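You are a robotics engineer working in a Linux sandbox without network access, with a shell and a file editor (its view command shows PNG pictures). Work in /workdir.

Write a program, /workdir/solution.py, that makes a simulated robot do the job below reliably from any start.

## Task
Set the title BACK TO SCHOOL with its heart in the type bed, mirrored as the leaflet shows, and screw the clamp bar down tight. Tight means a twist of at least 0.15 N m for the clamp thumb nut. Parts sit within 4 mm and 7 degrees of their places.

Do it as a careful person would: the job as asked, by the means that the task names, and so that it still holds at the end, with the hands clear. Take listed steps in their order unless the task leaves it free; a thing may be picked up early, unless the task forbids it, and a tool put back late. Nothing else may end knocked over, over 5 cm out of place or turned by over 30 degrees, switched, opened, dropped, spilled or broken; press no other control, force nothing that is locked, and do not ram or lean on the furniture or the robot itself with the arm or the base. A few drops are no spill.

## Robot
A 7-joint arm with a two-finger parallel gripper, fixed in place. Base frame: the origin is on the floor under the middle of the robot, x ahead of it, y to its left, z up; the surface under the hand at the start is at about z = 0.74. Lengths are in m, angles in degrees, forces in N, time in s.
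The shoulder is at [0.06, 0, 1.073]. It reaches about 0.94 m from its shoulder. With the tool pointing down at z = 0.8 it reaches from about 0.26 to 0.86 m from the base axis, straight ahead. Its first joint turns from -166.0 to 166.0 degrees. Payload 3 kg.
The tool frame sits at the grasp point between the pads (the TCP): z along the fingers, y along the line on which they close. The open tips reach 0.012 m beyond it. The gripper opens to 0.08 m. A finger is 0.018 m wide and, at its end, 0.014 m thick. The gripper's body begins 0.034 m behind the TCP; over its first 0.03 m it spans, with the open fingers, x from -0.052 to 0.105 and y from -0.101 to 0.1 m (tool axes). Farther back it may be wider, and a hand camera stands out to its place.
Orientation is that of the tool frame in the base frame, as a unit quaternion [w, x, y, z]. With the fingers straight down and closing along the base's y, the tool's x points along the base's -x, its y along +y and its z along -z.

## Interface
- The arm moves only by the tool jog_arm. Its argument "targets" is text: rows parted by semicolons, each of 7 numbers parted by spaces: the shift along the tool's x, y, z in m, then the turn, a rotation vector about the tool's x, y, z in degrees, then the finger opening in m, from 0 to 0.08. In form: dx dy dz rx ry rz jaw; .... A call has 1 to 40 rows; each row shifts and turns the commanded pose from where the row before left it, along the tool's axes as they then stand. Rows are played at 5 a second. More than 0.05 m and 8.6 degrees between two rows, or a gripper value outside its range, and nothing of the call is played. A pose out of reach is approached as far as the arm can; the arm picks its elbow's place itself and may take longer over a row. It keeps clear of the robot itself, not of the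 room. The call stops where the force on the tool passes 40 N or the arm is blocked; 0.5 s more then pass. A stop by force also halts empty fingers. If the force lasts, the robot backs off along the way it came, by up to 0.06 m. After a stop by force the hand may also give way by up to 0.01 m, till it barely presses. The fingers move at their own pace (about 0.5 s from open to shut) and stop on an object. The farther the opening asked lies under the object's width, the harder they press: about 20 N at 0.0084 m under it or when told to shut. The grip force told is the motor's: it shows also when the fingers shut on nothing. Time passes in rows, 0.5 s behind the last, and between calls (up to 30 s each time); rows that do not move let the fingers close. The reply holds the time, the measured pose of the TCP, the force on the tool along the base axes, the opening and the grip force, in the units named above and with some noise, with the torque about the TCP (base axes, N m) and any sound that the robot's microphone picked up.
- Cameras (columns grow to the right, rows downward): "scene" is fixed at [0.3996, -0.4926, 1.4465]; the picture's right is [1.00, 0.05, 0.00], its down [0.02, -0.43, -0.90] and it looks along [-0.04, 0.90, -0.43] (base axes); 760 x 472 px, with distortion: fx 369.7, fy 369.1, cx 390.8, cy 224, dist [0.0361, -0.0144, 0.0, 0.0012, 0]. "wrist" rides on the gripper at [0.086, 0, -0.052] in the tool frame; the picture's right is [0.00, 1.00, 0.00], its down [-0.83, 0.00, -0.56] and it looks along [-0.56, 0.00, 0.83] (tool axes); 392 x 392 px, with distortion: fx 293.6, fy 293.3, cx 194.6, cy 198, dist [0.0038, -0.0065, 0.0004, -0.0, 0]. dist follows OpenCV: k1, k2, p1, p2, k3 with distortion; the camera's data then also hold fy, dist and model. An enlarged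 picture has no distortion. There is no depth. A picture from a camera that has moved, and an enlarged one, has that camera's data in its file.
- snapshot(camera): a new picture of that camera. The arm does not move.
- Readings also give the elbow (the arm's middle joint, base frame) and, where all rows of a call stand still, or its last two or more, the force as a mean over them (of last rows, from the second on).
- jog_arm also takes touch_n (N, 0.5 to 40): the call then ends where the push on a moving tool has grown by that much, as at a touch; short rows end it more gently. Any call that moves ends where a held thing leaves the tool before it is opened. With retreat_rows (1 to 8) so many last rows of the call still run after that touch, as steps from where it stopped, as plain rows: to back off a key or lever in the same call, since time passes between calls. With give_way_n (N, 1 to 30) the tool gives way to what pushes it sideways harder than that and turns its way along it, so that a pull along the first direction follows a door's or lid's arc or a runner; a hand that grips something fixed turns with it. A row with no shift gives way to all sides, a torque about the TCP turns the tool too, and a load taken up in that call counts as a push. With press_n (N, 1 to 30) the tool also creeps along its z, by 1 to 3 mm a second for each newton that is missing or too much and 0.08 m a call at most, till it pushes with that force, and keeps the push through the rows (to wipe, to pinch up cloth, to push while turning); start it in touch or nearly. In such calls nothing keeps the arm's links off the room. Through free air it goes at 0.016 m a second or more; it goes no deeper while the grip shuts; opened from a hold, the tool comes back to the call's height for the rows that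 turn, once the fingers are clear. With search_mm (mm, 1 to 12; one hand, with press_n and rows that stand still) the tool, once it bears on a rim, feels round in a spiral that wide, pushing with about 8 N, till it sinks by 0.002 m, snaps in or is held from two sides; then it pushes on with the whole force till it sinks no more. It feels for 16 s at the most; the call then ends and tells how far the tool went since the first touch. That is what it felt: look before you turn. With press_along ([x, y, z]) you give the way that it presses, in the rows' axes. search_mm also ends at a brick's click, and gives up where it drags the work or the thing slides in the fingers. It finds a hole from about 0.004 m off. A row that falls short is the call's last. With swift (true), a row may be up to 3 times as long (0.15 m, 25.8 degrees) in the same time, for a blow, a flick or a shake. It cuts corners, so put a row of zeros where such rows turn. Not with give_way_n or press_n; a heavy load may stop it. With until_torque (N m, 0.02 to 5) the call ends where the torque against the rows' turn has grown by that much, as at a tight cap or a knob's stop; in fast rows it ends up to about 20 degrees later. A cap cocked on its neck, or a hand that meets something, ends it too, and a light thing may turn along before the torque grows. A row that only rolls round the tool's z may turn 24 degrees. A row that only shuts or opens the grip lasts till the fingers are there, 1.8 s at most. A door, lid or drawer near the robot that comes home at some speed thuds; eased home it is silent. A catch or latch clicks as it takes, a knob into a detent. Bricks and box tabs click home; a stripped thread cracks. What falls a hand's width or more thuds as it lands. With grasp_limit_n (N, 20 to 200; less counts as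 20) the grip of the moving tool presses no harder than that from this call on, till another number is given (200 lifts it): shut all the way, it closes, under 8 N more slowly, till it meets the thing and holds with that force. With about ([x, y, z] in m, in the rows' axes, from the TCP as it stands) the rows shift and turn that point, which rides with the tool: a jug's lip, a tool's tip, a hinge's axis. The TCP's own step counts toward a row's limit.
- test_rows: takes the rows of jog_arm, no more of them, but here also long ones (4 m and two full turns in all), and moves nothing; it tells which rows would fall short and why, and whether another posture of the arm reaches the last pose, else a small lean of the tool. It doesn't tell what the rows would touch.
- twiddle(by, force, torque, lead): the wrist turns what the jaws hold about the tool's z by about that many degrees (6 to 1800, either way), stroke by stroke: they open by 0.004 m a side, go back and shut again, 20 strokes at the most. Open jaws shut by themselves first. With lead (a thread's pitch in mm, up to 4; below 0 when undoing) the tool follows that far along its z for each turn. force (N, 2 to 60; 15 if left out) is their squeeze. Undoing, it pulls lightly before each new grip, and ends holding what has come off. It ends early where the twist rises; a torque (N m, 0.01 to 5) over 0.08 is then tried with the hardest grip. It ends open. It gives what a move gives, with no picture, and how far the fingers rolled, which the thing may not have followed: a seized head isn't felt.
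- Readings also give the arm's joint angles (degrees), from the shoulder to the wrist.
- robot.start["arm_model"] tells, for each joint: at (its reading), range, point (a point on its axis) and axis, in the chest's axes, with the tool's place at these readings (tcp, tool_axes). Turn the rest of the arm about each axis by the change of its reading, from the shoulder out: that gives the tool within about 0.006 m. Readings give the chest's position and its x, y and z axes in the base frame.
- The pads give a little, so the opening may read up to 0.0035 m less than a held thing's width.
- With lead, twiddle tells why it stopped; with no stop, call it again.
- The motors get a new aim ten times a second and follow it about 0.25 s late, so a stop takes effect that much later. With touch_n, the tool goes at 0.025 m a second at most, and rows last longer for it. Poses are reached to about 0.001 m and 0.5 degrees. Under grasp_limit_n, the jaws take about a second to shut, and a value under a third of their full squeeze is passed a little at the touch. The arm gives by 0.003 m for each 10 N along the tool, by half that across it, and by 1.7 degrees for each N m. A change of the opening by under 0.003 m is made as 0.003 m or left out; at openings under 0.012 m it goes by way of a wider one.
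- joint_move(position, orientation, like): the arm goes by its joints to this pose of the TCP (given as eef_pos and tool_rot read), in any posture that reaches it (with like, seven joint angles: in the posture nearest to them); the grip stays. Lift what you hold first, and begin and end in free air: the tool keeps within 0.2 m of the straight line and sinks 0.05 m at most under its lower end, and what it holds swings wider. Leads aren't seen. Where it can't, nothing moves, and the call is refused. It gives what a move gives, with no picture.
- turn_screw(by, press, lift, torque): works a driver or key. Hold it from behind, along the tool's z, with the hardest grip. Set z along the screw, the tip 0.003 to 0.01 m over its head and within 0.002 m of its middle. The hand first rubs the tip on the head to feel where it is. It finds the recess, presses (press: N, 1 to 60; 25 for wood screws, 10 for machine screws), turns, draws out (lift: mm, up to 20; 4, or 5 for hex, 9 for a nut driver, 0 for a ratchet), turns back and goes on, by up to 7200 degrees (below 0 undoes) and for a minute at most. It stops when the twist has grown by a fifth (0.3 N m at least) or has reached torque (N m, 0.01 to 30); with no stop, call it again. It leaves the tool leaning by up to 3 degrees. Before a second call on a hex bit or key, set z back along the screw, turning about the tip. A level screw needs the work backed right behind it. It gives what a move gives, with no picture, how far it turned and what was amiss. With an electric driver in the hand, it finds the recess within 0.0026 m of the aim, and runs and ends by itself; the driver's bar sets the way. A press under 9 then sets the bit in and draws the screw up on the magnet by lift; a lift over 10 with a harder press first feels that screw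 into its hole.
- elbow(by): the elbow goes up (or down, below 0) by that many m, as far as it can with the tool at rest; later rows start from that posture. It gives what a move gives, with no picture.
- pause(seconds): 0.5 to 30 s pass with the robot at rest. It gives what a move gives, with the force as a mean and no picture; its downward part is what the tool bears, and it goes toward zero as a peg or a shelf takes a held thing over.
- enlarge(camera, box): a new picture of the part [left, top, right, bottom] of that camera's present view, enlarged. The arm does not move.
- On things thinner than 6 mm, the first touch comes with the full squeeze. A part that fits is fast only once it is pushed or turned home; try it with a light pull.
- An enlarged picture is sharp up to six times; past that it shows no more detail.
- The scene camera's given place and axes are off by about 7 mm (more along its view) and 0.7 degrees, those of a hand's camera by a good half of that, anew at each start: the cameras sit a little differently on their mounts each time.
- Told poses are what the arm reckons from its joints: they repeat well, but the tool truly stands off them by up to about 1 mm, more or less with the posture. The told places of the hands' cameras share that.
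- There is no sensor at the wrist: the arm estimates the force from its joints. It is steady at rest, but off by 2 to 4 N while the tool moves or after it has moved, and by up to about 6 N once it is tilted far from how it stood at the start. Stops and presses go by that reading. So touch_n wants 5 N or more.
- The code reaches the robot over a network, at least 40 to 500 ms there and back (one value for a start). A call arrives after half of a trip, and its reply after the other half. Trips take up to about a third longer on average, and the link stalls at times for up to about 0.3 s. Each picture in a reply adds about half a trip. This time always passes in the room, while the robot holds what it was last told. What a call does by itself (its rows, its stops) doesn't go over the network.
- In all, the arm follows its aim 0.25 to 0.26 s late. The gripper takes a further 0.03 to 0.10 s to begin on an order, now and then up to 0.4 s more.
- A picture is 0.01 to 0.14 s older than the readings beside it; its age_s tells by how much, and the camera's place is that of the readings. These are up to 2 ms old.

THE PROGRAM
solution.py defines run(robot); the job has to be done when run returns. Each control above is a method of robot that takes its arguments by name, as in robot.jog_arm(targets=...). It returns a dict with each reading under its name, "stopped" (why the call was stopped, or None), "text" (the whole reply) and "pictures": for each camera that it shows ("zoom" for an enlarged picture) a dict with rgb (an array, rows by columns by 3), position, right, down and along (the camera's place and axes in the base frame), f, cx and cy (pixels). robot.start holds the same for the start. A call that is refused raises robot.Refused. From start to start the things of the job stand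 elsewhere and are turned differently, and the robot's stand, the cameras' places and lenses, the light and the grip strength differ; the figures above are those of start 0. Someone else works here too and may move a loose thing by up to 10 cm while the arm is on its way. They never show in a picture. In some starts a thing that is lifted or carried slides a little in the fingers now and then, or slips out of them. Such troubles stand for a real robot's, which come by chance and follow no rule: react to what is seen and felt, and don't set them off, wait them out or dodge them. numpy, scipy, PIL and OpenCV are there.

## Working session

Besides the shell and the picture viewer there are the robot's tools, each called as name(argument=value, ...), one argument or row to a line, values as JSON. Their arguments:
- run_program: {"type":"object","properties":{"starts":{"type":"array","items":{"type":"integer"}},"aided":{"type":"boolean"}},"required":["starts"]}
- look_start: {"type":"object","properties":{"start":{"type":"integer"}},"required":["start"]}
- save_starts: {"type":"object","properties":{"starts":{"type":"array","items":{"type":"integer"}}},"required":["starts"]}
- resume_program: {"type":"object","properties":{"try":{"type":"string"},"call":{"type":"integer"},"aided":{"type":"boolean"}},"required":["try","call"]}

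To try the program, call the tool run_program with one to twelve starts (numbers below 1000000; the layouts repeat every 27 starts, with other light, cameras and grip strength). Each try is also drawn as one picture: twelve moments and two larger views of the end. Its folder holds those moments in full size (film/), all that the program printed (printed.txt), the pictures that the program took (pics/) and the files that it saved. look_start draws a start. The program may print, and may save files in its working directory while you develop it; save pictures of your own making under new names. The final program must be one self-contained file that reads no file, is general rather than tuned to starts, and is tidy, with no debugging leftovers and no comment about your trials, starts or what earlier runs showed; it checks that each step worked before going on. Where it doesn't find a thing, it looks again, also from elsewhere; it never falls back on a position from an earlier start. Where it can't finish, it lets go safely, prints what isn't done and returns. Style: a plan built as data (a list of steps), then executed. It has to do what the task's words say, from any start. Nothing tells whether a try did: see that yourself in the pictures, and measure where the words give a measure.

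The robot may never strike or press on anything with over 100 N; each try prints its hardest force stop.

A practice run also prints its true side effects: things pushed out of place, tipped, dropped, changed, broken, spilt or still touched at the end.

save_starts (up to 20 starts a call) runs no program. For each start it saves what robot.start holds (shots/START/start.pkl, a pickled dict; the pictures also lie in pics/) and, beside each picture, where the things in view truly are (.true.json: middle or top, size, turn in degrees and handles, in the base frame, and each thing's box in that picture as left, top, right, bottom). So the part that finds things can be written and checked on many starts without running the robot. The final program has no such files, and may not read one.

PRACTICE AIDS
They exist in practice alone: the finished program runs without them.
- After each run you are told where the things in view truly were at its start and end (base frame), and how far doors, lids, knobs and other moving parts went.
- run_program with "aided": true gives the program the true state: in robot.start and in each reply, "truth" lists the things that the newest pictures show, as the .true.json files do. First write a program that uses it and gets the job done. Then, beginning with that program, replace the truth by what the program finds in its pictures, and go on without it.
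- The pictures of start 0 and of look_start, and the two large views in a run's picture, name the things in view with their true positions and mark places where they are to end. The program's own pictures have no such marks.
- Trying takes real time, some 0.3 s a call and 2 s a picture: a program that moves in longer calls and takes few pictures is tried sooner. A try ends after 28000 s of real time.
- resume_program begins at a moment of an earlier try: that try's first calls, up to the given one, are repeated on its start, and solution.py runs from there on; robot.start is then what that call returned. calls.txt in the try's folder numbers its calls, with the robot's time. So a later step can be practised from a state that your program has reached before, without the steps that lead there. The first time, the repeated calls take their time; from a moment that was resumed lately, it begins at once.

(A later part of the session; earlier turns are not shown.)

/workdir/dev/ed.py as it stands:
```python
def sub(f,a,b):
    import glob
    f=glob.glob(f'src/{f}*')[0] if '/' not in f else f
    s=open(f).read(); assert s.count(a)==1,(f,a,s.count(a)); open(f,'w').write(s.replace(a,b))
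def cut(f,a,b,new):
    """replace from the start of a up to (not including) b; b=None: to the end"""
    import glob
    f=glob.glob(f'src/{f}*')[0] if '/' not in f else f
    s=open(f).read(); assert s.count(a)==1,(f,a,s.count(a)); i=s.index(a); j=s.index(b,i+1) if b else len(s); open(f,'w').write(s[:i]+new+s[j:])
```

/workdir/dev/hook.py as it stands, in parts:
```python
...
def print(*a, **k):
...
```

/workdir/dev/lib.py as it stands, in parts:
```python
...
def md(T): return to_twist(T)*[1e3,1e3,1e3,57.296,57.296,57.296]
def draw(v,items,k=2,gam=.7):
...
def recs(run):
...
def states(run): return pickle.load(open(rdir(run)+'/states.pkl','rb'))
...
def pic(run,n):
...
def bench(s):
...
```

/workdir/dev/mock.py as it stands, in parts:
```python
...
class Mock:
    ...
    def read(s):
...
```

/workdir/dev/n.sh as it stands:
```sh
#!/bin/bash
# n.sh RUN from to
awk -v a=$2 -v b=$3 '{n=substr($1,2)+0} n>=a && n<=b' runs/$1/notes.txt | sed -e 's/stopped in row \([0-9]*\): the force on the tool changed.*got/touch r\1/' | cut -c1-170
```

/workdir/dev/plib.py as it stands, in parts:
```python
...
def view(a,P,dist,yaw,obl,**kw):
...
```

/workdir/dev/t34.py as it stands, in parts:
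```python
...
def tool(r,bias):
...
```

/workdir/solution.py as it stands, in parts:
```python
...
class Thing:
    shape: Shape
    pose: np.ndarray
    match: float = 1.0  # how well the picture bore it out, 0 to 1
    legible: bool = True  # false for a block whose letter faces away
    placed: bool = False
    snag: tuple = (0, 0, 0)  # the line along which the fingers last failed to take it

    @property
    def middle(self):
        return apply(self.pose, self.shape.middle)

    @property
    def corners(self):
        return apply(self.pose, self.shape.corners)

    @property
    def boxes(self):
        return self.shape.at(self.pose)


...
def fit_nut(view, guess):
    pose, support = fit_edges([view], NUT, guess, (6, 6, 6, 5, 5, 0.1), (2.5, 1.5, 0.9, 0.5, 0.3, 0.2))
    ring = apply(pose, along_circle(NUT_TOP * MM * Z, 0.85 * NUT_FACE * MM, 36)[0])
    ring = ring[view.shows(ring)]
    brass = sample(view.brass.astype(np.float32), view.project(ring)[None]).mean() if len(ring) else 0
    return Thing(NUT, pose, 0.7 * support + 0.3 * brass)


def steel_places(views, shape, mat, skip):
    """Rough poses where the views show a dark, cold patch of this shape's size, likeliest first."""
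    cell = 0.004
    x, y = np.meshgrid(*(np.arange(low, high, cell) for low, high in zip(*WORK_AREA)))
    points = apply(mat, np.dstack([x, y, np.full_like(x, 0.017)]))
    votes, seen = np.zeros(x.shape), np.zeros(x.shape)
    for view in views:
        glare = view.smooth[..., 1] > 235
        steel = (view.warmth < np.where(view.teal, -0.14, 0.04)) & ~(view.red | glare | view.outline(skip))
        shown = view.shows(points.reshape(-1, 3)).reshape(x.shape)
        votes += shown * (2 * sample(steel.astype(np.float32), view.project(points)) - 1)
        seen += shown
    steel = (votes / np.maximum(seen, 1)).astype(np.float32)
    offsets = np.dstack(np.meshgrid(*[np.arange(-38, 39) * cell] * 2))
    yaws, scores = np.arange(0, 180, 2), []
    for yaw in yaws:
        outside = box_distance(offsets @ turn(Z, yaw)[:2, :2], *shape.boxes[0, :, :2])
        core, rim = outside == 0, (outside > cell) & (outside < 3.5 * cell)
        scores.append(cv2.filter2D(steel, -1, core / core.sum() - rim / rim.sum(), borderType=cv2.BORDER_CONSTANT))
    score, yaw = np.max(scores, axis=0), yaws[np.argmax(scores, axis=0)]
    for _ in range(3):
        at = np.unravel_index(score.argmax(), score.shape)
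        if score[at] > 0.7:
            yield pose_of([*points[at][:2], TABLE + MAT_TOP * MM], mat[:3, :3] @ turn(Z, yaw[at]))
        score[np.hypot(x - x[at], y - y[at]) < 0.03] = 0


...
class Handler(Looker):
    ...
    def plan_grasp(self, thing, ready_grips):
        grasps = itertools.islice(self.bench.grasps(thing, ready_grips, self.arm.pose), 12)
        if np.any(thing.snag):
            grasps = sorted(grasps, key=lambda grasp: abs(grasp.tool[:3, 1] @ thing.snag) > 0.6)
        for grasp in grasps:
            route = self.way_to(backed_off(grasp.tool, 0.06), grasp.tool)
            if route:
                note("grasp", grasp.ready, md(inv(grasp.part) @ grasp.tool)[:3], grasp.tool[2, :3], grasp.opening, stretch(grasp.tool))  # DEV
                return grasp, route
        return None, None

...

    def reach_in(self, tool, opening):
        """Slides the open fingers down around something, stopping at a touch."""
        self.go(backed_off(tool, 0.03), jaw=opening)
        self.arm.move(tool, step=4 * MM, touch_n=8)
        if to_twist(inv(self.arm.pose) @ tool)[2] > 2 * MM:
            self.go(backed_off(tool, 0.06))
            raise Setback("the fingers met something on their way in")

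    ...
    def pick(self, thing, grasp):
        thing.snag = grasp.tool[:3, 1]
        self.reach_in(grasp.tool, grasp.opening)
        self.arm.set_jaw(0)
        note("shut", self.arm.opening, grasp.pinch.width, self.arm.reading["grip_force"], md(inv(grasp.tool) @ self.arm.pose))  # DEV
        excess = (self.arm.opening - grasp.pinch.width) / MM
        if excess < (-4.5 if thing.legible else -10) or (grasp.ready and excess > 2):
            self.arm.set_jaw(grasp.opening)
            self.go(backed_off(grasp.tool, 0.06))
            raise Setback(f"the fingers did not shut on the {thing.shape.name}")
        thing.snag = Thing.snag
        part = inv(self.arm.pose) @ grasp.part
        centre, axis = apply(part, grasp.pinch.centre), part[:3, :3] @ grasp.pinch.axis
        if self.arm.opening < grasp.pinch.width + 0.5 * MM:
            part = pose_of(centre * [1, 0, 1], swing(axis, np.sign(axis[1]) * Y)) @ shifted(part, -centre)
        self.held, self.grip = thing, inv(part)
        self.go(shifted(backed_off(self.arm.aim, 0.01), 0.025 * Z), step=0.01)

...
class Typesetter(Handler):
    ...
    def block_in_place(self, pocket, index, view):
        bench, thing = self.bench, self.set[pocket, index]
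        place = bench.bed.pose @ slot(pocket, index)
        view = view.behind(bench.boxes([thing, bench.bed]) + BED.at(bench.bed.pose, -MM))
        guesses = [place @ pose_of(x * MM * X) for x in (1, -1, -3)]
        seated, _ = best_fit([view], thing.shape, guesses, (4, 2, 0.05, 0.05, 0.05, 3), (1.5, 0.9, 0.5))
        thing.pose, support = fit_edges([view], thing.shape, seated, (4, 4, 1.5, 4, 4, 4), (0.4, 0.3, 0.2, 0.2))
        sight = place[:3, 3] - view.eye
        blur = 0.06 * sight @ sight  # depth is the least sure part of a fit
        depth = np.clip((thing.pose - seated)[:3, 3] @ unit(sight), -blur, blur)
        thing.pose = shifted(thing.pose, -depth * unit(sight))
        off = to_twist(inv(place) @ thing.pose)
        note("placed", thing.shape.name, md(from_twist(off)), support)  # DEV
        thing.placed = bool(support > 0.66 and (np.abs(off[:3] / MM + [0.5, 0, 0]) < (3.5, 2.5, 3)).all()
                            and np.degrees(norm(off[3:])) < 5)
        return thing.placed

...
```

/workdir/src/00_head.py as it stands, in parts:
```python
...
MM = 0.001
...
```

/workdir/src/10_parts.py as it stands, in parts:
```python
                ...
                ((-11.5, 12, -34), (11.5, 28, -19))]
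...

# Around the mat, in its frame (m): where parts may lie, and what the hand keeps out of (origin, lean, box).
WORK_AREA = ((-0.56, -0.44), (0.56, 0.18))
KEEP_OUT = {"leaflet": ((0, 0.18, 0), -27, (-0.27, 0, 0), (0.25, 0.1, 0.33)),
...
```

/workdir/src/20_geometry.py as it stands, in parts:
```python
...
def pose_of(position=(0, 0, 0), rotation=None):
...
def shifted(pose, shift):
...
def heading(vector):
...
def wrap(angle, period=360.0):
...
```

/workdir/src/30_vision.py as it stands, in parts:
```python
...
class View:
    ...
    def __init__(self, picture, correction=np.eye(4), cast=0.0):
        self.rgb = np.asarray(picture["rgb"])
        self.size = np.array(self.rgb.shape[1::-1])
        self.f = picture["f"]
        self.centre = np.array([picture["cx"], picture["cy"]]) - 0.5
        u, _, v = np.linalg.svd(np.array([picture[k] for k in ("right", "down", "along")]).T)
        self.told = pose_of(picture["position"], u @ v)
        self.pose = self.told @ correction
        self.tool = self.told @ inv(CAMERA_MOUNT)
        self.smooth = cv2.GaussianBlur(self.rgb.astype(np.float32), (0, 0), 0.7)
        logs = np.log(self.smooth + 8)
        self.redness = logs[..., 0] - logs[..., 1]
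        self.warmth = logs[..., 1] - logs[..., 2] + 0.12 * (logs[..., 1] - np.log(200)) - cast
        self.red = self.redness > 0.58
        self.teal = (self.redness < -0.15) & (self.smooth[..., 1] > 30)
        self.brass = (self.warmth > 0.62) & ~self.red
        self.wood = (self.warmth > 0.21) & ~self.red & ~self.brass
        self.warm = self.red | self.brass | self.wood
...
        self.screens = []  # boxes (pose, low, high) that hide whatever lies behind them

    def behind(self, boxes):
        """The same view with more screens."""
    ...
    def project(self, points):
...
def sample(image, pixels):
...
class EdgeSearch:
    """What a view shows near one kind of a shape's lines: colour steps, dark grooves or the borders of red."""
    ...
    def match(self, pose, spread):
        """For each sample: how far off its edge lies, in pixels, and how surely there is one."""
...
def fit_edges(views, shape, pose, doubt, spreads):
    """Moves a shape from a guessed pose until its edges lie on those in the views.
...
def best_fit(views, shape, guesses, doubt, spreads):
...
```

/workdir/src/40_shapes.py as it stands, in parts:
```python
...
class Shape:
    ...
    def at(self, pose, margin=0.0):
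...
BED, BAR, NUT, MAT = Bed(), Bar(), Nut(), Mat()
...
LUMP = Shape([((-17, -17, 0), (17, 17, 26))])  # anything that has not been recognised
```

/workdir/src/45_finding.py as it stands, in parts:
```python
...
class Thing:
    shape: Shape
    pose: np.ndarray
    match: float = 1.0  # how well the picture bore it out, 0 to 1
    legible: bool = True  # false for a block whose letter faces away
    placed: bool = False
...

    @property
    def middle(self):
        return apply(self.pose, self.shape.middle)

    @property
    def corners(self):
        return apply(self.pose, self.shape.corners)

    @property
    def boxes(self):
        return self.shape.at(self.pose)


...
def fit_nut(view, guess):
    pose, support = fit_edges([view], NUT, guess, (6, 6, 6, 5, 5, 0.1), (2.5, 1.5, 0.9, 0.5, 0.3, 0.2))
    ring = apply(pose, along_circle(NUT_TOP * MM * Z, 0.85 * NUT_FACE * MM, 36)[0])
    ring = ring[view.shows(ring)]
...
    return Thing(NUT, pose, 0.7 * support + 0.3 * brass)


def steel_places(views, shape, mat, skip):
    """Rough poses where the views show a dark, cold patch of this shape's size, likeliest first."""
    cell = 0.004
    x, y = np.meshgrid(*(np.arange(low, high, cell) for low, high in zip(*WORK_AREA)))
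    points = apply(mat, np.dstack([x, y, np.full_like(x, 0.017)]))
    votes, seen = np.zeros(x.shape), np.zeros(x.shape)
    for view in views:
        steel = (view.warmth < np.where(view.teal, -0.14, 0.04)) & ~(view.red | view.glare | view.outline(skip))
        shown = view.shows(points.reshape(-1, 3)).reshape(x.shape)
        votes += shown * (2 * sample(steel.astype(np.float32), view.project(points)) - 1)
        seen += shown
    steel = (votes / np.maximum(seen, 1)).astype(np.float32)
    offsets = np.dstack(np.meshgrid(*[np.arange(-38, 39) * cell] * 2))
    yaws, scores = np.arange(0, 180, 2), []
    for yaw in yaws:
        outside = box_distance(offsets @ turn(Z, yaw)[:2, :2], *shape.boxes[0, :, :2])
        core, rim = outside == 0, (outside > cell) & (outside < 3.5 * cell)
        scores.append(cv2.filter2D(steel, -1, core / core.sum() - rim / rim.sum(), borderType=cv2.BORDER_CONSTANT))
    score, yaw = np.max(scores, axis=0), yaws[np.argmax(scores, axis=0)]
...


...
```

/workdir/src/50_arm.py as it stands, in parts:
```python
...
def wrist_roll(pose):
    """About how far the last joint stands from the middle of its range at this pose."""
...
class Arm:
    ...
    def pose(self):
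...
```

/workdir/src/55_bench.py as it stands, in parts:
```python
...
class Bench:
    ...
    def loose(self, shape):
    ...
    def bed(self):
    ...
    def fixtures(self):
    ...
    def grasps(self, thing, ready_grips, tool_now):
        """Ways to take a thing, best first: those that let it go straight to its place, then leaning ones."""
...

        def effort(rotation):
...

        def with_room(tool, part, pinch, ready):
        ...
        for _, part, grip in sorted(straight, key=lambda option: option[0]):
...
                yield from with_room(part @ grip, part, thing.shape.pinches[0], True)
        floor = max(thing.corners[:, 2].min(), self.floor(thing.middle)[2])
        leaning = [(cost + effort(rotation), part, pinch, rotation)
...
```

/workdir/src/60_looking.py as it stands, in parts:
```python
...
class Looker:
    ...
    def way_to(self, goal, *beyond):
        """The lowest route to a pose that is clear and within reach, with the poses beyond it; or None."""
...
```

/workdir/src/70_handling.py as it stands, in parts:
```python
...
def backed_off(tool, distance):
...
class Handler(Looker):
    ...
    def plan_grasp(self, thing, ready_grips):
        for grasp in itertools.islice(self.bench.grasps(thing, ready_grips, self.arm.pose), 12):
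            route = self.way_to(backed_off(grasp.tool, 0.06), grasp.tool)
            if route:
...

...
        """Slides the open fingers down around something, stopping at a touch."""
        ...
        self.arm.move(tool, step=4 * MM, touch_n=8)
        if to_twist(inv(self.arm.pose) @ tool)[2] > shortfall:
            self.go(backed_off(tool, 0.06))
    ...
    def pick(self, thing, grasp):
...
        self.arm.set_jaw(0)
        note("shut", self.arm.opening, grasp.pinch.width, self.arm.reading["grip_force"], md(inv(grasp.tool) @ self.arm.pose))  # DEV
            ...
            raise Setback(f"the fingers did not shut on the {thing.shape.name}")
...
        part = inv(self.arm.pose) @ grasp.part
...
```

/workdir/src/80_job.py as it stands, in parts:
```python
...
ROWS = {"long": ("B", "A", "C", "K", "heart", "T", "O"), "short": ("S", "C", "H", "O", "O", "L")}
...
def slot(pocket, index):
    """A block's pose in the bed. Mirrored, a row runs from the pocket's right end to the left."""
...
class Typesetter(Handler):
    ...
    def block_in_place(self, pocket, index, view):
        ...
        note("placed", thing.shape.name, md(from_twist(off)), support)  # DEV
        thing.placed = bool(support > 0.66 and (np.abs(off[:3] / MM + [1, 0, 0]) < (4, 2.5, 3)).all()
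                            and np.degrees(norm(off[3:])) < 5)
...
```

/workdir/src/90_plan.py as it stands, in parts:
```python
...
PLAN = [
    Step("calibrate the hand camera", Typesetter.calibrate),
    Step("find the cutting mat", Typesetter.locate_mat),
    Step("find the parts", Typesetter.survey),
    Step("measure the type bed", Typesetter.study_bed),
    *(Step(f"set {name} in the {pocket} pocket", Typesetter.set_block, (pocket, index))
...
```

```bash
cd /workdir && cat > /tmp/e5.py <<'E'
exec(open('dev/ed.py').read())
cut('10','HAND_BOXES = [','\n# Around the mat','''HAND_BOXES = [((-20, -101, -100), (20, 101, -34)), ((-32, -101, -100), (32, 101, -39)),
              ((-52, -17, -92), (-20, 17, -43)), ((20, -15, -100), (107, 15, -58)),
              ((76, -15, -58), (100, 15, -44)), ((-60, -60, -260), (60, 60, -100))]
''')
sub('30','''        self.warm = self.red | self.brass | self.wood
''','''        self.warm = self.red | self.brass | self.wood
        self.glare = self.smooth[..., 1] > max(190, 0.93 * self.smooth[..., 1].max())
''')
sub('45','''    brass = sample(view.brass.astype(np.float32), view.project(ring)[None]).mean() if len(ring) else 0
''','''    brass = sample((view.brass | view.glare).astype(np.float32), view.project(ring)[None]).mean() if len(ring) else 0
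''')
sub('45','''        glare = view.smooth[..., 1] > 235
''','')
sub('45','view.red | glare |','view.red | view.glare |')
sub('45','''    snag: tuple = (0, 0, 0)  # the line along which the fingers last failed to take it
''','''    snags: tuple = ()  # the tool rotations in which the fingers have failed to take it where it lies
''')
sub('55','''        def effort(rotation):
            return abs(wrist_roll(pose_of(thing.middle, rotation)) - wrist_roll(tool_now)) / 300
''','''        def has_failed(rotation):
            return any(norm(rotation - snag) < 0.4 for snag in thing.snags)

        def effort(rotation):
            roll = abs(wrist_roll(pose_of(thing.middle, rotation)) - wrist_roll(tool_now))
            failures_in_line = sum(abs(rotation[:, 1] @ snag[:, 1]) > 0.6 for snag in thing.snags)
            return roll / 300 + 1.5 * failures_in_line + 10 * has_failed(rotation)
''')
sub('55','''            yield from with_room(part @ grip, part, thing.shape.pinches[0], True)
''','''            if not has_failed((part @ grip)[:3, :3]):
                yield from with_room(part @ grip, part, thing.shape.pinches[0], True)
''')
cut('70','        grasps = itertools.islice(self.bench.grasps(','            route = self.way_to(backed_off(grasp.tool','''        for grasp in itertools.islice(self.bench.grasps(thing, ready_grips, self.arm.pose), 12):
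''')
sub('70','''        thing.snag = grasp.tool[:3, 1]
        self.reach_in(grasp.tool, grasp.opening)
''','''        thing.snags += (grasp.tool[:3, :3],)
        self.reach_in(grasp.tool, grasp.opening, shortfall=(2 if grasp.ready else 4) * MM)
''')
sub('70','thing.snag = Thing.snag','thing.snags = ()')
sub('70','def reach_in(self, tool, opening):','def reach_in(self, tool, opening, shortfall=2 * MM):')
sub('70','''@ tool)[2] > 2 * MM:''','''@ tool)[2] > shortfall:''')
sub('80','(np.abs(off[:3] / MM + [0.5, 0, 0]) < (3.5, 2.5, 3))','(np.abs(off[:3] / MM + [1, 0, 0]) < (4, 2.5, 3))')
E
python3 /tmp/e5.py
cat dev/t25.py | head -30; time python3 dev/mock.py
```

```text
from lib import *
import lib
data=[]
for d in sorted(glob.glob('runs/02[45]*')):
    run=d[5:]; S=states(run); R=recs(run); b=bench(S[4])
    wide=[n for n,r in R.items() if r[0]=='enlarge' and r[1]['box'][2]-r[1]['box'][0]==392 and S[2]['call']<n<=S[4]['call']]
    data.append((run,b,[pic(run,n) for n in wide]))
def err(views,b,sh):
    t=b.loose(sh)[0]; skip=b.fixtures()+(BED.at(b.bed.pose,3*MM) if sh is BAR else [])
    g=list(lib.steel_places(views,sh,b.mat,skip))
    return min([int(norm((x-t.pose)[:2,3])*1000+2*abs(wrap(heading(x[:3,0])-heading(t.pose[:3,0]),180))) for x in g]+[999])
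src=open('src/45_finding.py').read(); src=src[src.index('def steel_places'):src.index('def fit_steel')]
for name,s in [('now',src)]+[(t,src.replace('-0.14, 0.04','-0.14, '+t)) for t in ('0.0','0.06')]+[('rel',src.replace('-0.14, 0.04','-0.14, 0.065+0.06*np.log(view.smooth[...,1]/200+.04)')),('rel2',src.replace('-0.14, 0.04','-0.14, 0.08+0.08*np.log(view.smooth[...,1]/200+.04)'))]:
    exec(s,lib.__dict__)
    print(name,'survey',[err(v[:6],b,BED) for r,b,v in data]); print('   far',[err(v[6:7],b,BED) for r,b,v in data]); print('   bar',[err(v[:6],b,BAR) for r,b,v in data])
for r,b,vs in data:
    for v in vs:
        m=v.outline(BED.at(b.bed.pose,-4*MM)[:1])&~v.outline(v.screens)&(v.smooth[...,1]>150)
        if m.sum()>1500: print(r,np.percentile(v.warmth[m],(50,90)),np.percentile(v.smooth[m][:,1],(50,90)),end=' | ')
r,b,vs=[x for x in data if x[0].endswith('139')][0]
for v in vs[2:4]:
    u=v.project(np.array([.729,.03,.763])).astype(int); print(np.percentile(v.redness[u[1]-8:u[1]+8,u[0]-8:u[0]+8],(10,50,80,95)))
0 325 7s B B A C C K heart T T O S C H H O O L RAKE bar bar nut nut nut []
1 306 7s B B A C K heart T T T O S C C H O O L L bar nut nut []
2 274 2s B A C K heart T T O S C H O O L bar nut nut nut []
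3 294 3s B A C K heart T O S S C H H O O L bar nut nut nut nut []
4 275 6s B B A C K heart T O S C H O O O L bar nut nut []
5 295 8s B B A C K heart T T T O S C H O O O L bar nut nut []
7 293 4s B A C K heart T O S S C L O O L L bar nut nut nut nut ['the H is nowhere to be seen']
8 286 3s B A A C K heart T O S S C H O O L bar nut nut nut []
9 290 3s B A C K heart T O S C C H O O L L bar bar nut nut []
10 294 8s B B A A C K K heart T O S C H O O L L bar nut nut []
11 296 6s B B A C K heart T O S C H O O O L L bar bar nut nut []
12 264 4s B A C K heart T O O S C H O O L bar nut nut []
13 264 3s B A A C K heart T O S C H O O L bar nut nut []
14 266 2s B A C K heart T O S C H O O L bar bar nut nut []
15 294 8s B B A C K heart T O S S C H H O O O L bar nut nut []
16 304 8s B A C K K heart heart T O S S C C H O O L L bar nut nut []
17 263 3s B T C K heart T T O C H O O L bar nut nut nut ['the A is nowhere to be seen', 'the S is nowhere to be seen']
18 305 5s B A A C K heart T O S C H H O O L bar bar nut nut nut nut []
19 274 4s B A A C C K heart T O S C H O O L bar nut nut []
20 275 3s B A C C K heart O S C H O O L L bar nut nut nut ['the T is nowhere to be seen']
21 255 0s B A C K heart T O S C H O O L bar nut nut []
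22 275 7s A C K heart T O S C H H O O O L L bar nut nut ['the B is nowhere to be seen']
24 325 10s B B A C K K heart heart heart T O S S C H O O L L bar bar nut nut []
25 256 0s B A C K heart T O S C H O O L bar nut nut []
26 296 5s B B A C K K heart T O S C H O O L L bar bar nut nut []
real	2m13.156s
user	2m12.866s
sys	0m0.064s
```

```bash
cd /workdir && cat > dev/t25b.py <<'E'
from lib import *
import lib
from collections import Counter
for d in sorted(glob.glob('runs/02[4-9]*')):
    run=d[5:]; S=states(run); R=recs(run); b=bench(S[4])
    wide=[n for n,r in R.items() if r[0]=='enlarge' and r[1]['box'][2]-r[1]['box'][0]==392 and S[2]['call']<n<=S[4]['call']]
    v=[pic(run,n) for n in wide]
    def err(views,sh):
        t=b.loose(sh)[0]; skip=b.fixtures()+(BED.at(b.bed.pose,3*MM) if sh is BAR else [])
        g=list(lib.steel_places(views,sh,b.mat,skip))
        return min([int(norm((x-t.pose)[:2,3])*1000+2*abs(wrap(heading(x[:3,0])-heading(t.pose[:3,0]),180))) for x in g]+[999])
    c=Counter(t.shape.name if t.shape is not LUMP else 'LUMP' for t in bench(S[3]).things); want=Counter(sum(ROWS.values(),())+('E','N','nut','nut','bar','bed'))
    print(run,err(v[:6],BED),err(v[6:7],BED),err(v[:6],BAR),'missing',dict(want-c),'extra',dict(c-want))
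E
python3 dev/t25b.py; cat > dev/stats.py <<'E'
import re,glob,sys,numpy as np
from collections import defaultdict
D=defaultdict(list)
for f in glob.glob(f'runs/{sys.argv[1]}/notes.txt'):
    for l in open(f):
        w=l.split()
        if len(w)<3: continue
        k=w[1]
        if k in('calib','mat','bed','study','placed','bar','nut'): v=float(w[-1])
        elif k=='in': v=float(w[-2]); k='in hand %d'%round(float(w[-1])*200)
        elif k in('examine','identify'): v=float(re.search(r' m ([\d.]+)',l)[1]); k+=' '+(w[2][:3] if w[2][:3] in('bar','nut') else 'block')
        else: continue
        D[k].append((v,f.split('/')[1].replace('start','')+w[0]))
for k,v in sorted(D.items()): v.sort(); print(k,len(v),'median',np.median([x[0] for x in v]).round(2),v[:5])
E
python3 dev/stats.py '026*'; for s in 172 175 176; do grep -B5 -A9 "stopped:.*left the tool" runs/026_start$s/notes.txt | cut -c1-150; echo; done
```

```text
024_start109 1 1 5 missing {} extra {'thing': 3}
024_start111 5 4 5 missing {'S': 1} extra {}
024_start113 5 3 6 missing {'T': 1} extra {'E': 1, 'thing': 1}
024_start115 2 2 6 missing {'H': 1} extra {'thing': 1, 'L': 1}
024_start116 2 2 2 missing {} extra {}
024_start117 3 3 8 missing {} extra {'thing': 4}
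024_start119 2 2 5 missing {} extra {'thing': 3}
024_start126 6 31 8 missing {} extra {'thing': 1}
024_start128 2 2 6 missing {'T': 1} extra {}
024_start129 3 3 1 missing {} extra {'thing': 1}
024_start130 2 2 4 missing {'B': 1} extra {'thing': 1}
024_start134 2 2 5 missing {} extra {'thing': 1}
025_start138 5 3 5 missing {'S': 1} extra {'thing': 1}
025_start139 5 2 1 missing {'B': 1, 'H': 1} extra {'thing': 3}
025_start140 4 1 9 missing {} extra {}
025_start145 4 999 5 missing {} extra {'thing': 5}
025_start146 3 2 4 missing {} extra {}
025_start147 4 5 6 missing {} extra {'thing': 1}
025_start149 1 1 7 missing {} extra {}
025_start150 4 4 7 missing {} extra {}
025_start153 8 9 6 missing {} extra {}
025_start156 3 3 5 missing {} extra {'thing': 1}
025_start159 5 3 3 missing {'heart': 1, 'T': 1} extra {'thing': 5, 'A': 1}
025_start160 1 1 2 missing {} extra {'thing': 1}
026_start165 4 3 5 missing {} extra {}
026_start166 6 2 6 missing {} extra {}
026_start167 5 2 2 missing {} extra {}
026_start172 4 999 6 missing {} extra {}
026_start173 4 4 4 missing {} extra {}
026_start175 1 1 6 missing {} extra {}
026_start176 0 0 4 missing {} extra {}
026_start177 5 4 1 missing {} extra {}
026_start178 6 999 6 missing {} extra {}
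026_start180 9 14 7 missing {} extra {}
026_start181 1 1 5 missing {} extra {}
026_start186 2 3 8 missing {} extra {}
bar 12 median 0.82 [(0.7554, '026_172#452'), (0.7652, '026_177#443'), (0.7771, '026_167#464'), (0.7932, '026_165#402'), (0.8153, '026_166#389')]
bed 315 median 0.83 [(0.5377, '026_178#330'), (0.5731, '026_178#339'), (0.6037, '026_180#312'), (0.6994, '026_175#223'), (0.7154, '026_173#213')]
calib 12 median 0.86 [(0.8429, '026_181#4'), (0.8556, '026_172#4'), (0.8568, '026_167#4'), (0.8581, '026_173#4'), (0.8589, '026_165#4')]
examine bar 17 median 0.8 [(0.79, '026_177#413'), (0.79, '026_178#424'), (0.8, '026_173#414'), (0.8, '026_173#429'), (0.8, '026_175#382')]
examine block 199 median 0.88 [(0.78, '026_167#200'), (0.78, '026_186#209'), (0.79, '026_167#192'), (0.8, '026_167#175'), (0.8, '026_167#184')]
examine nut 28 median 0.91 [(0.89, '026_165#406'), (0.89, '026_175#414'), (0.9, '026_165#421'), (0.9, '026_172#463'), (0.9, '026_173#545')]
identify block 184 median 0.88 [(0.82, '026_176#19'), (0.82, '026_180#29'), (0.83, '026_167#46'), (0.83, '026_172#46'), (0.83, '026_177#18')]
identify nut 25 median 0.91 [(0.86, '026_176#37'), (0.87, '026_175#43'), (0.88, '026_186#46'), (0.89, '026_172#459'), (0.89, '026_178#42')]
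in hand 3 12 median 0.86 [(0.7722, '026_175#391'), (0.7792, '026_167#442'), (0.8274, '026_172#435'), (0.8466, '026_176#407'), (0.8515, '026_181#412')]
in hand 4 24 median 0.83 [(0.7997, '026_178#464'), (0.8001, '026_172#536'), (0.8087, '026_167#477'), (0.809, '026_166#465'), (0.8155, '026_177#520')]
in hand 5 162 median 0.72 [(0.5981, '026_166#343'), (0.6163, '026_167#263'), (0.6179, '026_181#335'), (0.6204, '026_165#326'), (0.6235, '026_177#368')]
mat 12 median 0.85 [(0.7687, '026_180#11'), (0.8121, '026_166#11'), (0.8125, '026_178#11'), (0.8134, '026_165#11'), (0.8186, '026_167#11')]
nut 199 median 0.91 [(0.6033, '026_172#633'), (0.6038, '026_172#645'), (0.6044, '026_172#621'), (0.6045, '026_180#619'), (0.6048, '026_180#631')]
placed 664 median 0.86 [(0.7791, '026_186#445'), (0.7797, '026_186#443'), (0.7855, '026_173#407'), (0.7901, '026_181#109'), (0.7921, '026_178#415')]
study 64 median 0.8 [(0.642, '026_177#403'), (0.6581, '026_177#576'), (0.6631, '026_166#520'), (0.6702, '026_166#387'), (0.6768, '026_177#441')]
#64 down [ 0.11 -0.16 -1.15 -0.1   0.08 -0.13] stopped in row 13: the force on the tool changed by as much as was asked; the commanded pose now lies o
#68 grasp True [-2.55  0.   20.  ] [ 0.  0. -1.] 0.036 0.656
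#71 examine B@[583.8 518.3 758.2] yaw -39.8 tilt 0.6 m 0.86 [ 0.11  0.27  0.69  0.09 -0.62  0.13]
#72 grasp True [-2.55  0.   20.  ] [-0.  0. -1.] 0.036 0.6562
#75 shut 0.0232 0.024 36 [ 0.41  0.08 -0.19  0.04  0.11  0.17]
#78 stopped: stopped in row 20: the held thing left the tool; the commanded pose is now the measured one
#78 PRINT set B in the long pocket: the arm was stopped (stopped in row 20: the held thing left the tool; the commanded pose is now the measured one)
#83 identify B@[496.8 377.3 776.3] yaw 73.1 tilt 1.3 m 0.88
#84 grasp True [-2.55  0.   20.  ] [ 0.  0. -1.] 0.036 0.4939
#87 examine B@[497.4 376.8 775.6] yaw 72.9 tilt 2.4 m 0.89 [-0.   -0.88 -0.68 -0.51 -2.32 -0.27]
#88 grasp True [-2.55  0.   20.  ] [-0.04 -0.01 -1.  ] 0.036 0.4865
#91 shut 0.0232 0.024 36.2 [-0.09  0.25  0.07  0.05  0.03 -0.04]
#95 bed [-0.51  0.14  0.54  0.04  0.08 -0.05] 0.8393
#96 in hand [ 0.63 -0.03 -0.67  0.04  0.09  0.02] 0.7925 0.0232
#97 settle 0 [ 0.05 -0.24 -0.13 -0.06  0.04  0.13] 1.134

#133 ===== 7 set K in the long pocket robot 195s real 357s
#134 grasp True [-1.05  0.   20.  ] [ 0. -0. -1.] 0.036 0.3516
#137 examine K@[356.9 302.1 751. ] yaw -145.1 tilt 0.9 m 0.86 [-1.51  1.76 -1.69  0.4   0.8   0.34]
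#138 grasp True [-1.05  0.   20.  ] [ 0.  0. -1.] 0.036 0.3532
#141 shut 0.0233 0.024 40.2 [-0.57 -0.19 -0.4   0.14 -0.07 -0.26]
#144 stopped: stopped in row 14: the held thing left the tool; the commanded pose is now the measured one
#144 PRINT set K in the long pocket: the arm was stopped (stopped in row 14: the held thing left the tool; the commanded pose is now the measured one)
#149 identify K@[400.7 325.5 752.9] yaw 156.6 tilt 1.1 m 0.88
#150 grasp True [-1.05 -0.   20.  ] [-0.  0. -1.] 0.036 0.3975
#153 examine K@[401.7 325.3 751.6] yaw 156.9 tilt 0.5 m 0.88 [-1.34 -0.14 -1.27  0.4   0.33  0.3 ]
#154 grasp True [-1.05  0.   20.  ] [-0.  0. -1.] 0.036 0.3985
#157 shut 0.0231 0.024 39.9 [-0.    0.32 -0.01 -0.14 -0.09 -0.17]
#161 bed [ 0.99  0.47  0.03 -0.01  0.11 -0.04] 0.8172
#162 in hand [ 0.12 -0.1   0.24 -0.15 -0.46 -0.19] 0.7462 0.0231
#163 settle 0 [ 0.53  0.07  0.09  0.08 -0.27 -0.14] 0.3671

#52 ===== 4 set B in the long pocket robot 77s real 235s
#53 grasp True [-2.55  0.   20.  ] [-0. -0. -1.] 0.036 0.6469
#56 examine B@[297.6 687.9 758.9] yaw 153.6 tilt 1.0 m 0.88 [-1.11 -0.49  1.36  0.04 -1.03 -0.42]
#57 grasp True [-2.55  0.   20.  ] [-0.  0. -1.] 0.036 0.6471
#60 shut 0.0232 0.024 21.3 [-0.88 -0.2  -0.66  0.03  0.11  0.11]
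#63 stopped: stopped in row 28: the held thing left the tool; the commanded pose is now the measured one
#63 PRINT set B in the long pocket: the arm was stopped (stopped in row 28: the held thing left the tool; the commanded pose is now the measured one)
#68 identify B@[440.7 456.  774. ] yaw -12.6 tilt 80.8 m 0.86 unread
#69 grasp False [ 0.    8.26 17.13] [-0.42  0.11 -0.9 ] 0.0285 0.4571
#72 examine B@[440.8 456.3 774.7] yaw -12.1 tilt 81.2 m 0.87 [ 0.98 -4.78 -2.17  0.39  0.37  0.57]
#73 grasp False [-0.    8.3  17.07] [-0.42  0.1  -0.9 ] 0.0285 0.4596
#76 shut 0.0162 0.0165 21.1 [-0.05  0.04  0.47  0.01  0.28 -0.12]
#78 set down [290.24 394.91 760.98] [ 0.71 -0.   -0.71]
#80 stopped: stopped in row 10: the force on the tool changed by as much as was asked; the commanded pose now lies on the row's line, as far along as 
#80 down [ 2.73  0.32 -2.61 -0.05  0.22 -0.06] stopped in row 10: the force on the tool changed by as much as was asked; the commanded pose now lies o
```

```bash
cd /workdir && dev/n.sh 026_start178 320 348 | grep -v settle; dev/n.sh 026_start180 305 320| grep -v settle; cat > dev/t35.py <<'E'
from lib import *
ims=[]
for run,n in (('026_start178',330),('026_start180',312),('026_start177',403)):
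    S=states(run); k=max(k for k in S if S[k]['call']<n); b=bench(S[k]); v=pic(run,n)
    v=v.behind([x for t in b.things if t.placed for x in t.shape.at(t.pose,1.5*MM)])
    pose,sup=fit_edges([v],BED,b.bed.pose,(3,3,2,.05,.05,1),(1.5,.9,.5,.3,.2)); print(md(inv(b.bed.pose)@pose),sup)
    im=draw(v,[],2,1)
    for kind in ('edges','grooves'):
        s=EdgeSearch(v,BED,pose,.6*MM,kind); g,sure=s.match(pose,.2*MM)
        for u,q in zip(s.pixels,sure): cv2.circle(im,tuple(int(round(c)) for c in (u+.5)*2-.5),1,(0,255,0) if q>.5 else (0,0,255),-1)
    ims.append(im)
cv2.imwrite('v/a.png',cv2.resize(np.hstack(ims),None,fx=.8,fy=.8,interpolation=cv2.INTER_AREA))
E
python3 dev/t35.py
```

```text
#322 examine O@[200.  589.  758.5] yaw 163.7 tilt 1.1 m 0.89 [  2.53   0.29  -2.     1.78  -0.17 179.23]
#323 grasp True [-1.3 -0.  20. ] [-0.  0. -1.] 0.036 0.5269
#326 shut 0.0231 0.024 39.7 [ 0.36  0.61 -0.13 -0.13 -0.1   0.16]
#330 bed [ 2.1  -0.04  0.37  0.   -0.01  0.04] 0.5377
#333 steel [np.float64(0.77)] bed@[442.6 344.6 759.7] yaw -98.5 tilt 1.6 m 0.77
#336 study [-1.25  0.62 -0.74 -0.38  0.43 -0.03] [ 0.    0.   -2.03  0.62  1.64 -0.01] 0.8592
#339 bed [ 2.34 -0.72  0.38 -0.01 -0.07  0.11] 0.5731
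#340 in hand [-0.62  0.15 -0.86  0.1   0.7   0.53] 0.8125 0.0231
#343 lower 0.7 [ 0.18  0.4   0.51 -0.17 -0.05  0.06] [2.7, -0.4, -1.1]
#344 slide [-1.25  0.09  1.15  0.06  0.21  0.06] [4.8, 5.9, 0.1]
#348 placed O [-1.52 -0.15 -0.01 -0.26  0.02 -0.48] 0.8567
#348 ===== 15 set O in the short pocket robot 622s real 766s
#305 grasp True [-1.3  0.  20. ] [ 0. -0. -1.] 0.036 0.5096
#308 shut 0.0232 0.024 32.9 [-0.24  0.06  0.28  0.22 -0.05 -0.02]
#312 bed [ 2.4   0.23  0.33 -0.   -0.   -0.04] 0.6037
#313 in hand [-0.09  0.03 -0.41 -0.2   0.77  0.07] 0.8129 0.0232
#316 lower 0.7 [-0.72  0.25  0.81 -0.28 -0.11 -0.13] [-1.1, 0.4, 1.0]
#317 slide [-2.18  0.22  1.92  0.12  0.15 -0.04] [-0.5, 6.9, -0.1]
[ 0.99  0.04  0.47 -0.01 -0.01 -0.06] 0.474982920091489
[ 1.68  0.3   0.45 -0.01 -0.   -0.07] 0.5152993050942286
[-1.55  0.18 -0.48 -0.01  0.03 -0.31] 0.6458999427239465
```

View /workdir/v/a.png

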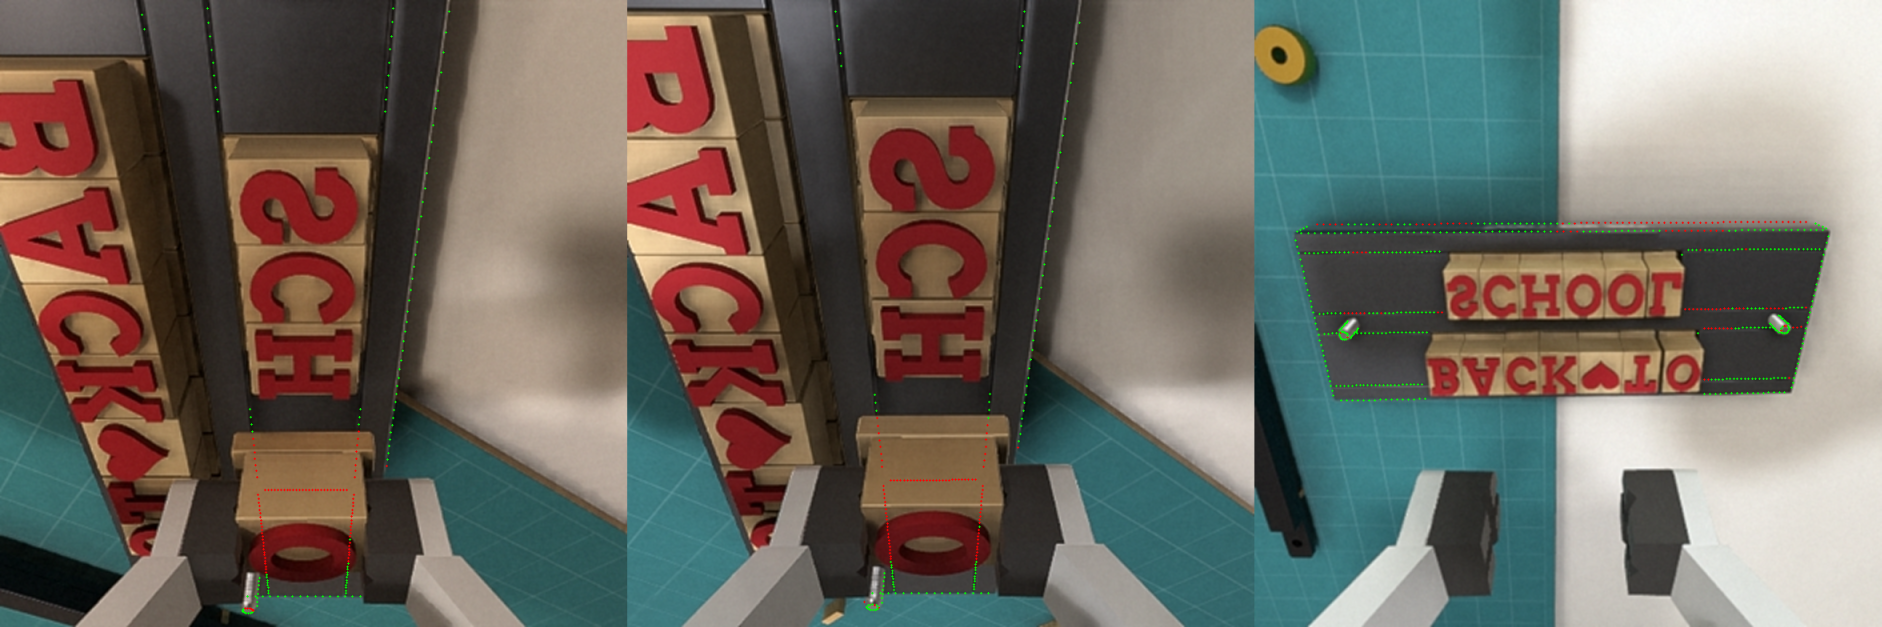

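```bash
cd /workdir && cat > dev/t36.py <<'E'
from lib import *
import re
for d in sorted(glob.glob('runs/026*')):
    run=d[5:]; S=states(run); out=[]; step=0; last=None
    for l in open(d+'/notes.txt'):
        w=l.split()
        if w[1]=='=====': step=int(w[2])
        if not 4<=step<=16: continue
        if w[1]=='bed': last=int(w[0][1:]); dx=float(re.findall(r'-?\d+\.\d*',l)[0])
        if w[1]=='placed':
            b=bench(S[step+1]); p,i=PLAN[step].arguments
            if i==0: out.append('| %.1f'%dx); continue
            v=pic(run,last); T={k:b.things[j] for k,j in S[step+1]['set'].items()}; me=T[p,i]; t=T[p,i-1]
            held=me.shape.at(b.bed.pose@shifted(slot(p,i),[-2.5*MM,0,30*MM]),3*MM)
            v=v.behind(held+b.boxes([t,me,b.bed])+BED.at(b.bed.pose,-MM))
            place=b.bed.pose@slot(p,i-1)
            pose,sup=best_fit([v],t.shape,[place@pose_of(x*MM*X) for x in (-2,0,2)],(3,1,.05,.05,.05,1),(1.5,.9,.5,.3))
            back=v.tool[:3,0]@b.bed.pose[:3,0]<0
            out.append('%s%.1f/%.1f(%d)'%('*' if back else '',dx,md(inv(place)@pose)[0],sup*100))
    print(run[9:],' '.join(out),flush=True)
E
python3 dev/t36.py; grep -h " slide" runs/026*/notes.txt | python3 -c "
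import sys,re,numpy as np
A=np.array([[float(x) for x in re.findall(r'-?\d+\.\d*',l)] for l in sys.stdin]); print(np.percentile(A[:,0],(0,5,25,50,75,95,100)),np.percentile(np.hypot(A[:,6],A[:,7]),(0,5,25,50,75,95,100)))"
```

```text
165 | 1.1 *-0.3/-2.0(0) *0.1/-2.3(71) *0.1/-2.0(0) *0.0/-2.0(0) -0.4/0.2(83) *0.7/-2.0(0) | -0.6 -0.1/-0.9(74) *0.4/-2.0(0) *-0.2/-2.0(0) *0.4/-2.0(0) *-0.0/-1.3(82)
166 | 0.2 *0.0/-2.0(0) *1.0/-0.6(69) *-0.6/-2.0(0) *0.1/-2.0(0) *0.1/-0.2(0) *0.4/-1.0(0) | -1.0 *1.1/-3.9(55) *0.0/-2.0(0) *-0.3/-3.5(73) *-0.3/-0.2(0) *0.1/2.3(0)
167 | -0.5 *0.1/-2.0(0) *-0.1/-4.8(85) 0.0/0.4(86) *0.3/-2.0(0) -0.1/0.5(85) *0.6/-2.0(0) | -0.6 *-0.1/-5.0(83) *0.2/-2.0(0) *0.2/-2.0(0) *-0.0/-2.0(0) *0.1/-5.3(81)
172 | -0.5 *-0.4/-2.0(0) *0.7/-1.5(75) *-0.2/-2.0(0) *0.1/-2.0(0) *0.0/-1.6(78) *0.3/-2.0(0) | -0.8 *0.0/-2.1(60) *0.9/-2.0(0) *-0.4/-2.0(0) *-0.2/-0.8(0) *0.1/-0.7(74)
173 | 2.2 *-0.1/-2.0(0) *0.2/-5.3(66) -1.5/0.6(88) *0.8/-2.0(0) *0.2/-2.0(0) *0.0/-2.0(0) | 0.2 *-0.0/-1.9(84) *-0.7/-2.0(0) *0.6/-2.0(0) *-0.3/-2.0(0) *0.5/-5.4(67)
175 | 1.3 *0.1/-2.0(0) -1.2/1.1(83) *1.0/-0.5(0) *0.2/-2.0(0) *0.1/-1.1(79) *-0.2/-2.0(0) | 0.1 *-0.7/-1.2(62) *0.4/-2.0(0) *0.8/-1.5(70) *-0.6/-2.2(65) -0.5/-0.9(79)
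176 | 1.0 -1.1/0.6(83) *1.2/-0.8(80) -0.6/-0.0(86) 0.1/0.1(85) 0.0/0.3(88) 0.1/0.2(85) | 0.3 *-0.9/-4.7(69) *0.3/-2.0(0) -0.8/-0.0(84) -0.0/0.1(85) -0.0/0.4(87)
177 | 1.9 *-0.3/-2.0(0) *-0.1/0.1(0) *0.0/-2.0(0) *0.1/-2.0(0) *0.1/-2.0(0) *0.4/-2.0(0) | -1.0 *0.5/-2.7(50) *-0.4/-2.0(0) *0.1/-2.0(0) *0.3/-2.0(0) 0.0/-1.1(86)
178 | 0.1 -0.1/0.7(84) -0.1/0.6(85) -0.0/0.3(86) -0.1/0.7(85) 0.5/0.5(86) -0.1/-0.1(78) | 0.1 0.0/0.6(83) 0.8/-0.5(86) 2.3/-1.9(86) 0.0/-2.1(86) -1.1/-1.1(81)
180 | -0.4 0.1/0.7(84) 0.2/0.4(87) -0.7/0.8(86) 0.2/0.8(85) 0.9/0.1(86) -0.3/-0.3(82) | 0.0 -0.2/0.6(85) 0.8/-0.1(87) 2.4/-2.6(85) -0.0/-2.3(85) -0.0/-2.4(86)
181 | 1.6 *-0.0/-2.0(0) -1.5/0.8(84) *0.7/0.2(0) *0.6/-2.0(0) *-0.3/-4.7(67) -0.6/0.3(81) | 0.9 *-0.7/-1.8(66) *0.1/-2.0(0) *0.7/-2.0(0) *-0.3/-1.7(0) *0.1/-1.6(82) *0.1/-0.3(71)
186 | -0.9 *-0.2/-2.0(0) *0.2/-4.6(81) *0.1/-2.0(0) *0.4/-2.0(0) *0.2/-2.0(0) *-0.0/-2.0(0) | -0.9 *-0.0/-0.6(0) *0.9/-2.0(0) *-0.1/-2.0(0) *-0.2/-2.0(0) *-0.0/-1.3(89)
[-2.18   -0.6035 -0.025   0.245   0.5625  0.799   1.16  ] [0.36055513 0.76157731 1.72263181 2.62391988 3.59436002 5.22812761
 7.60591875]
```

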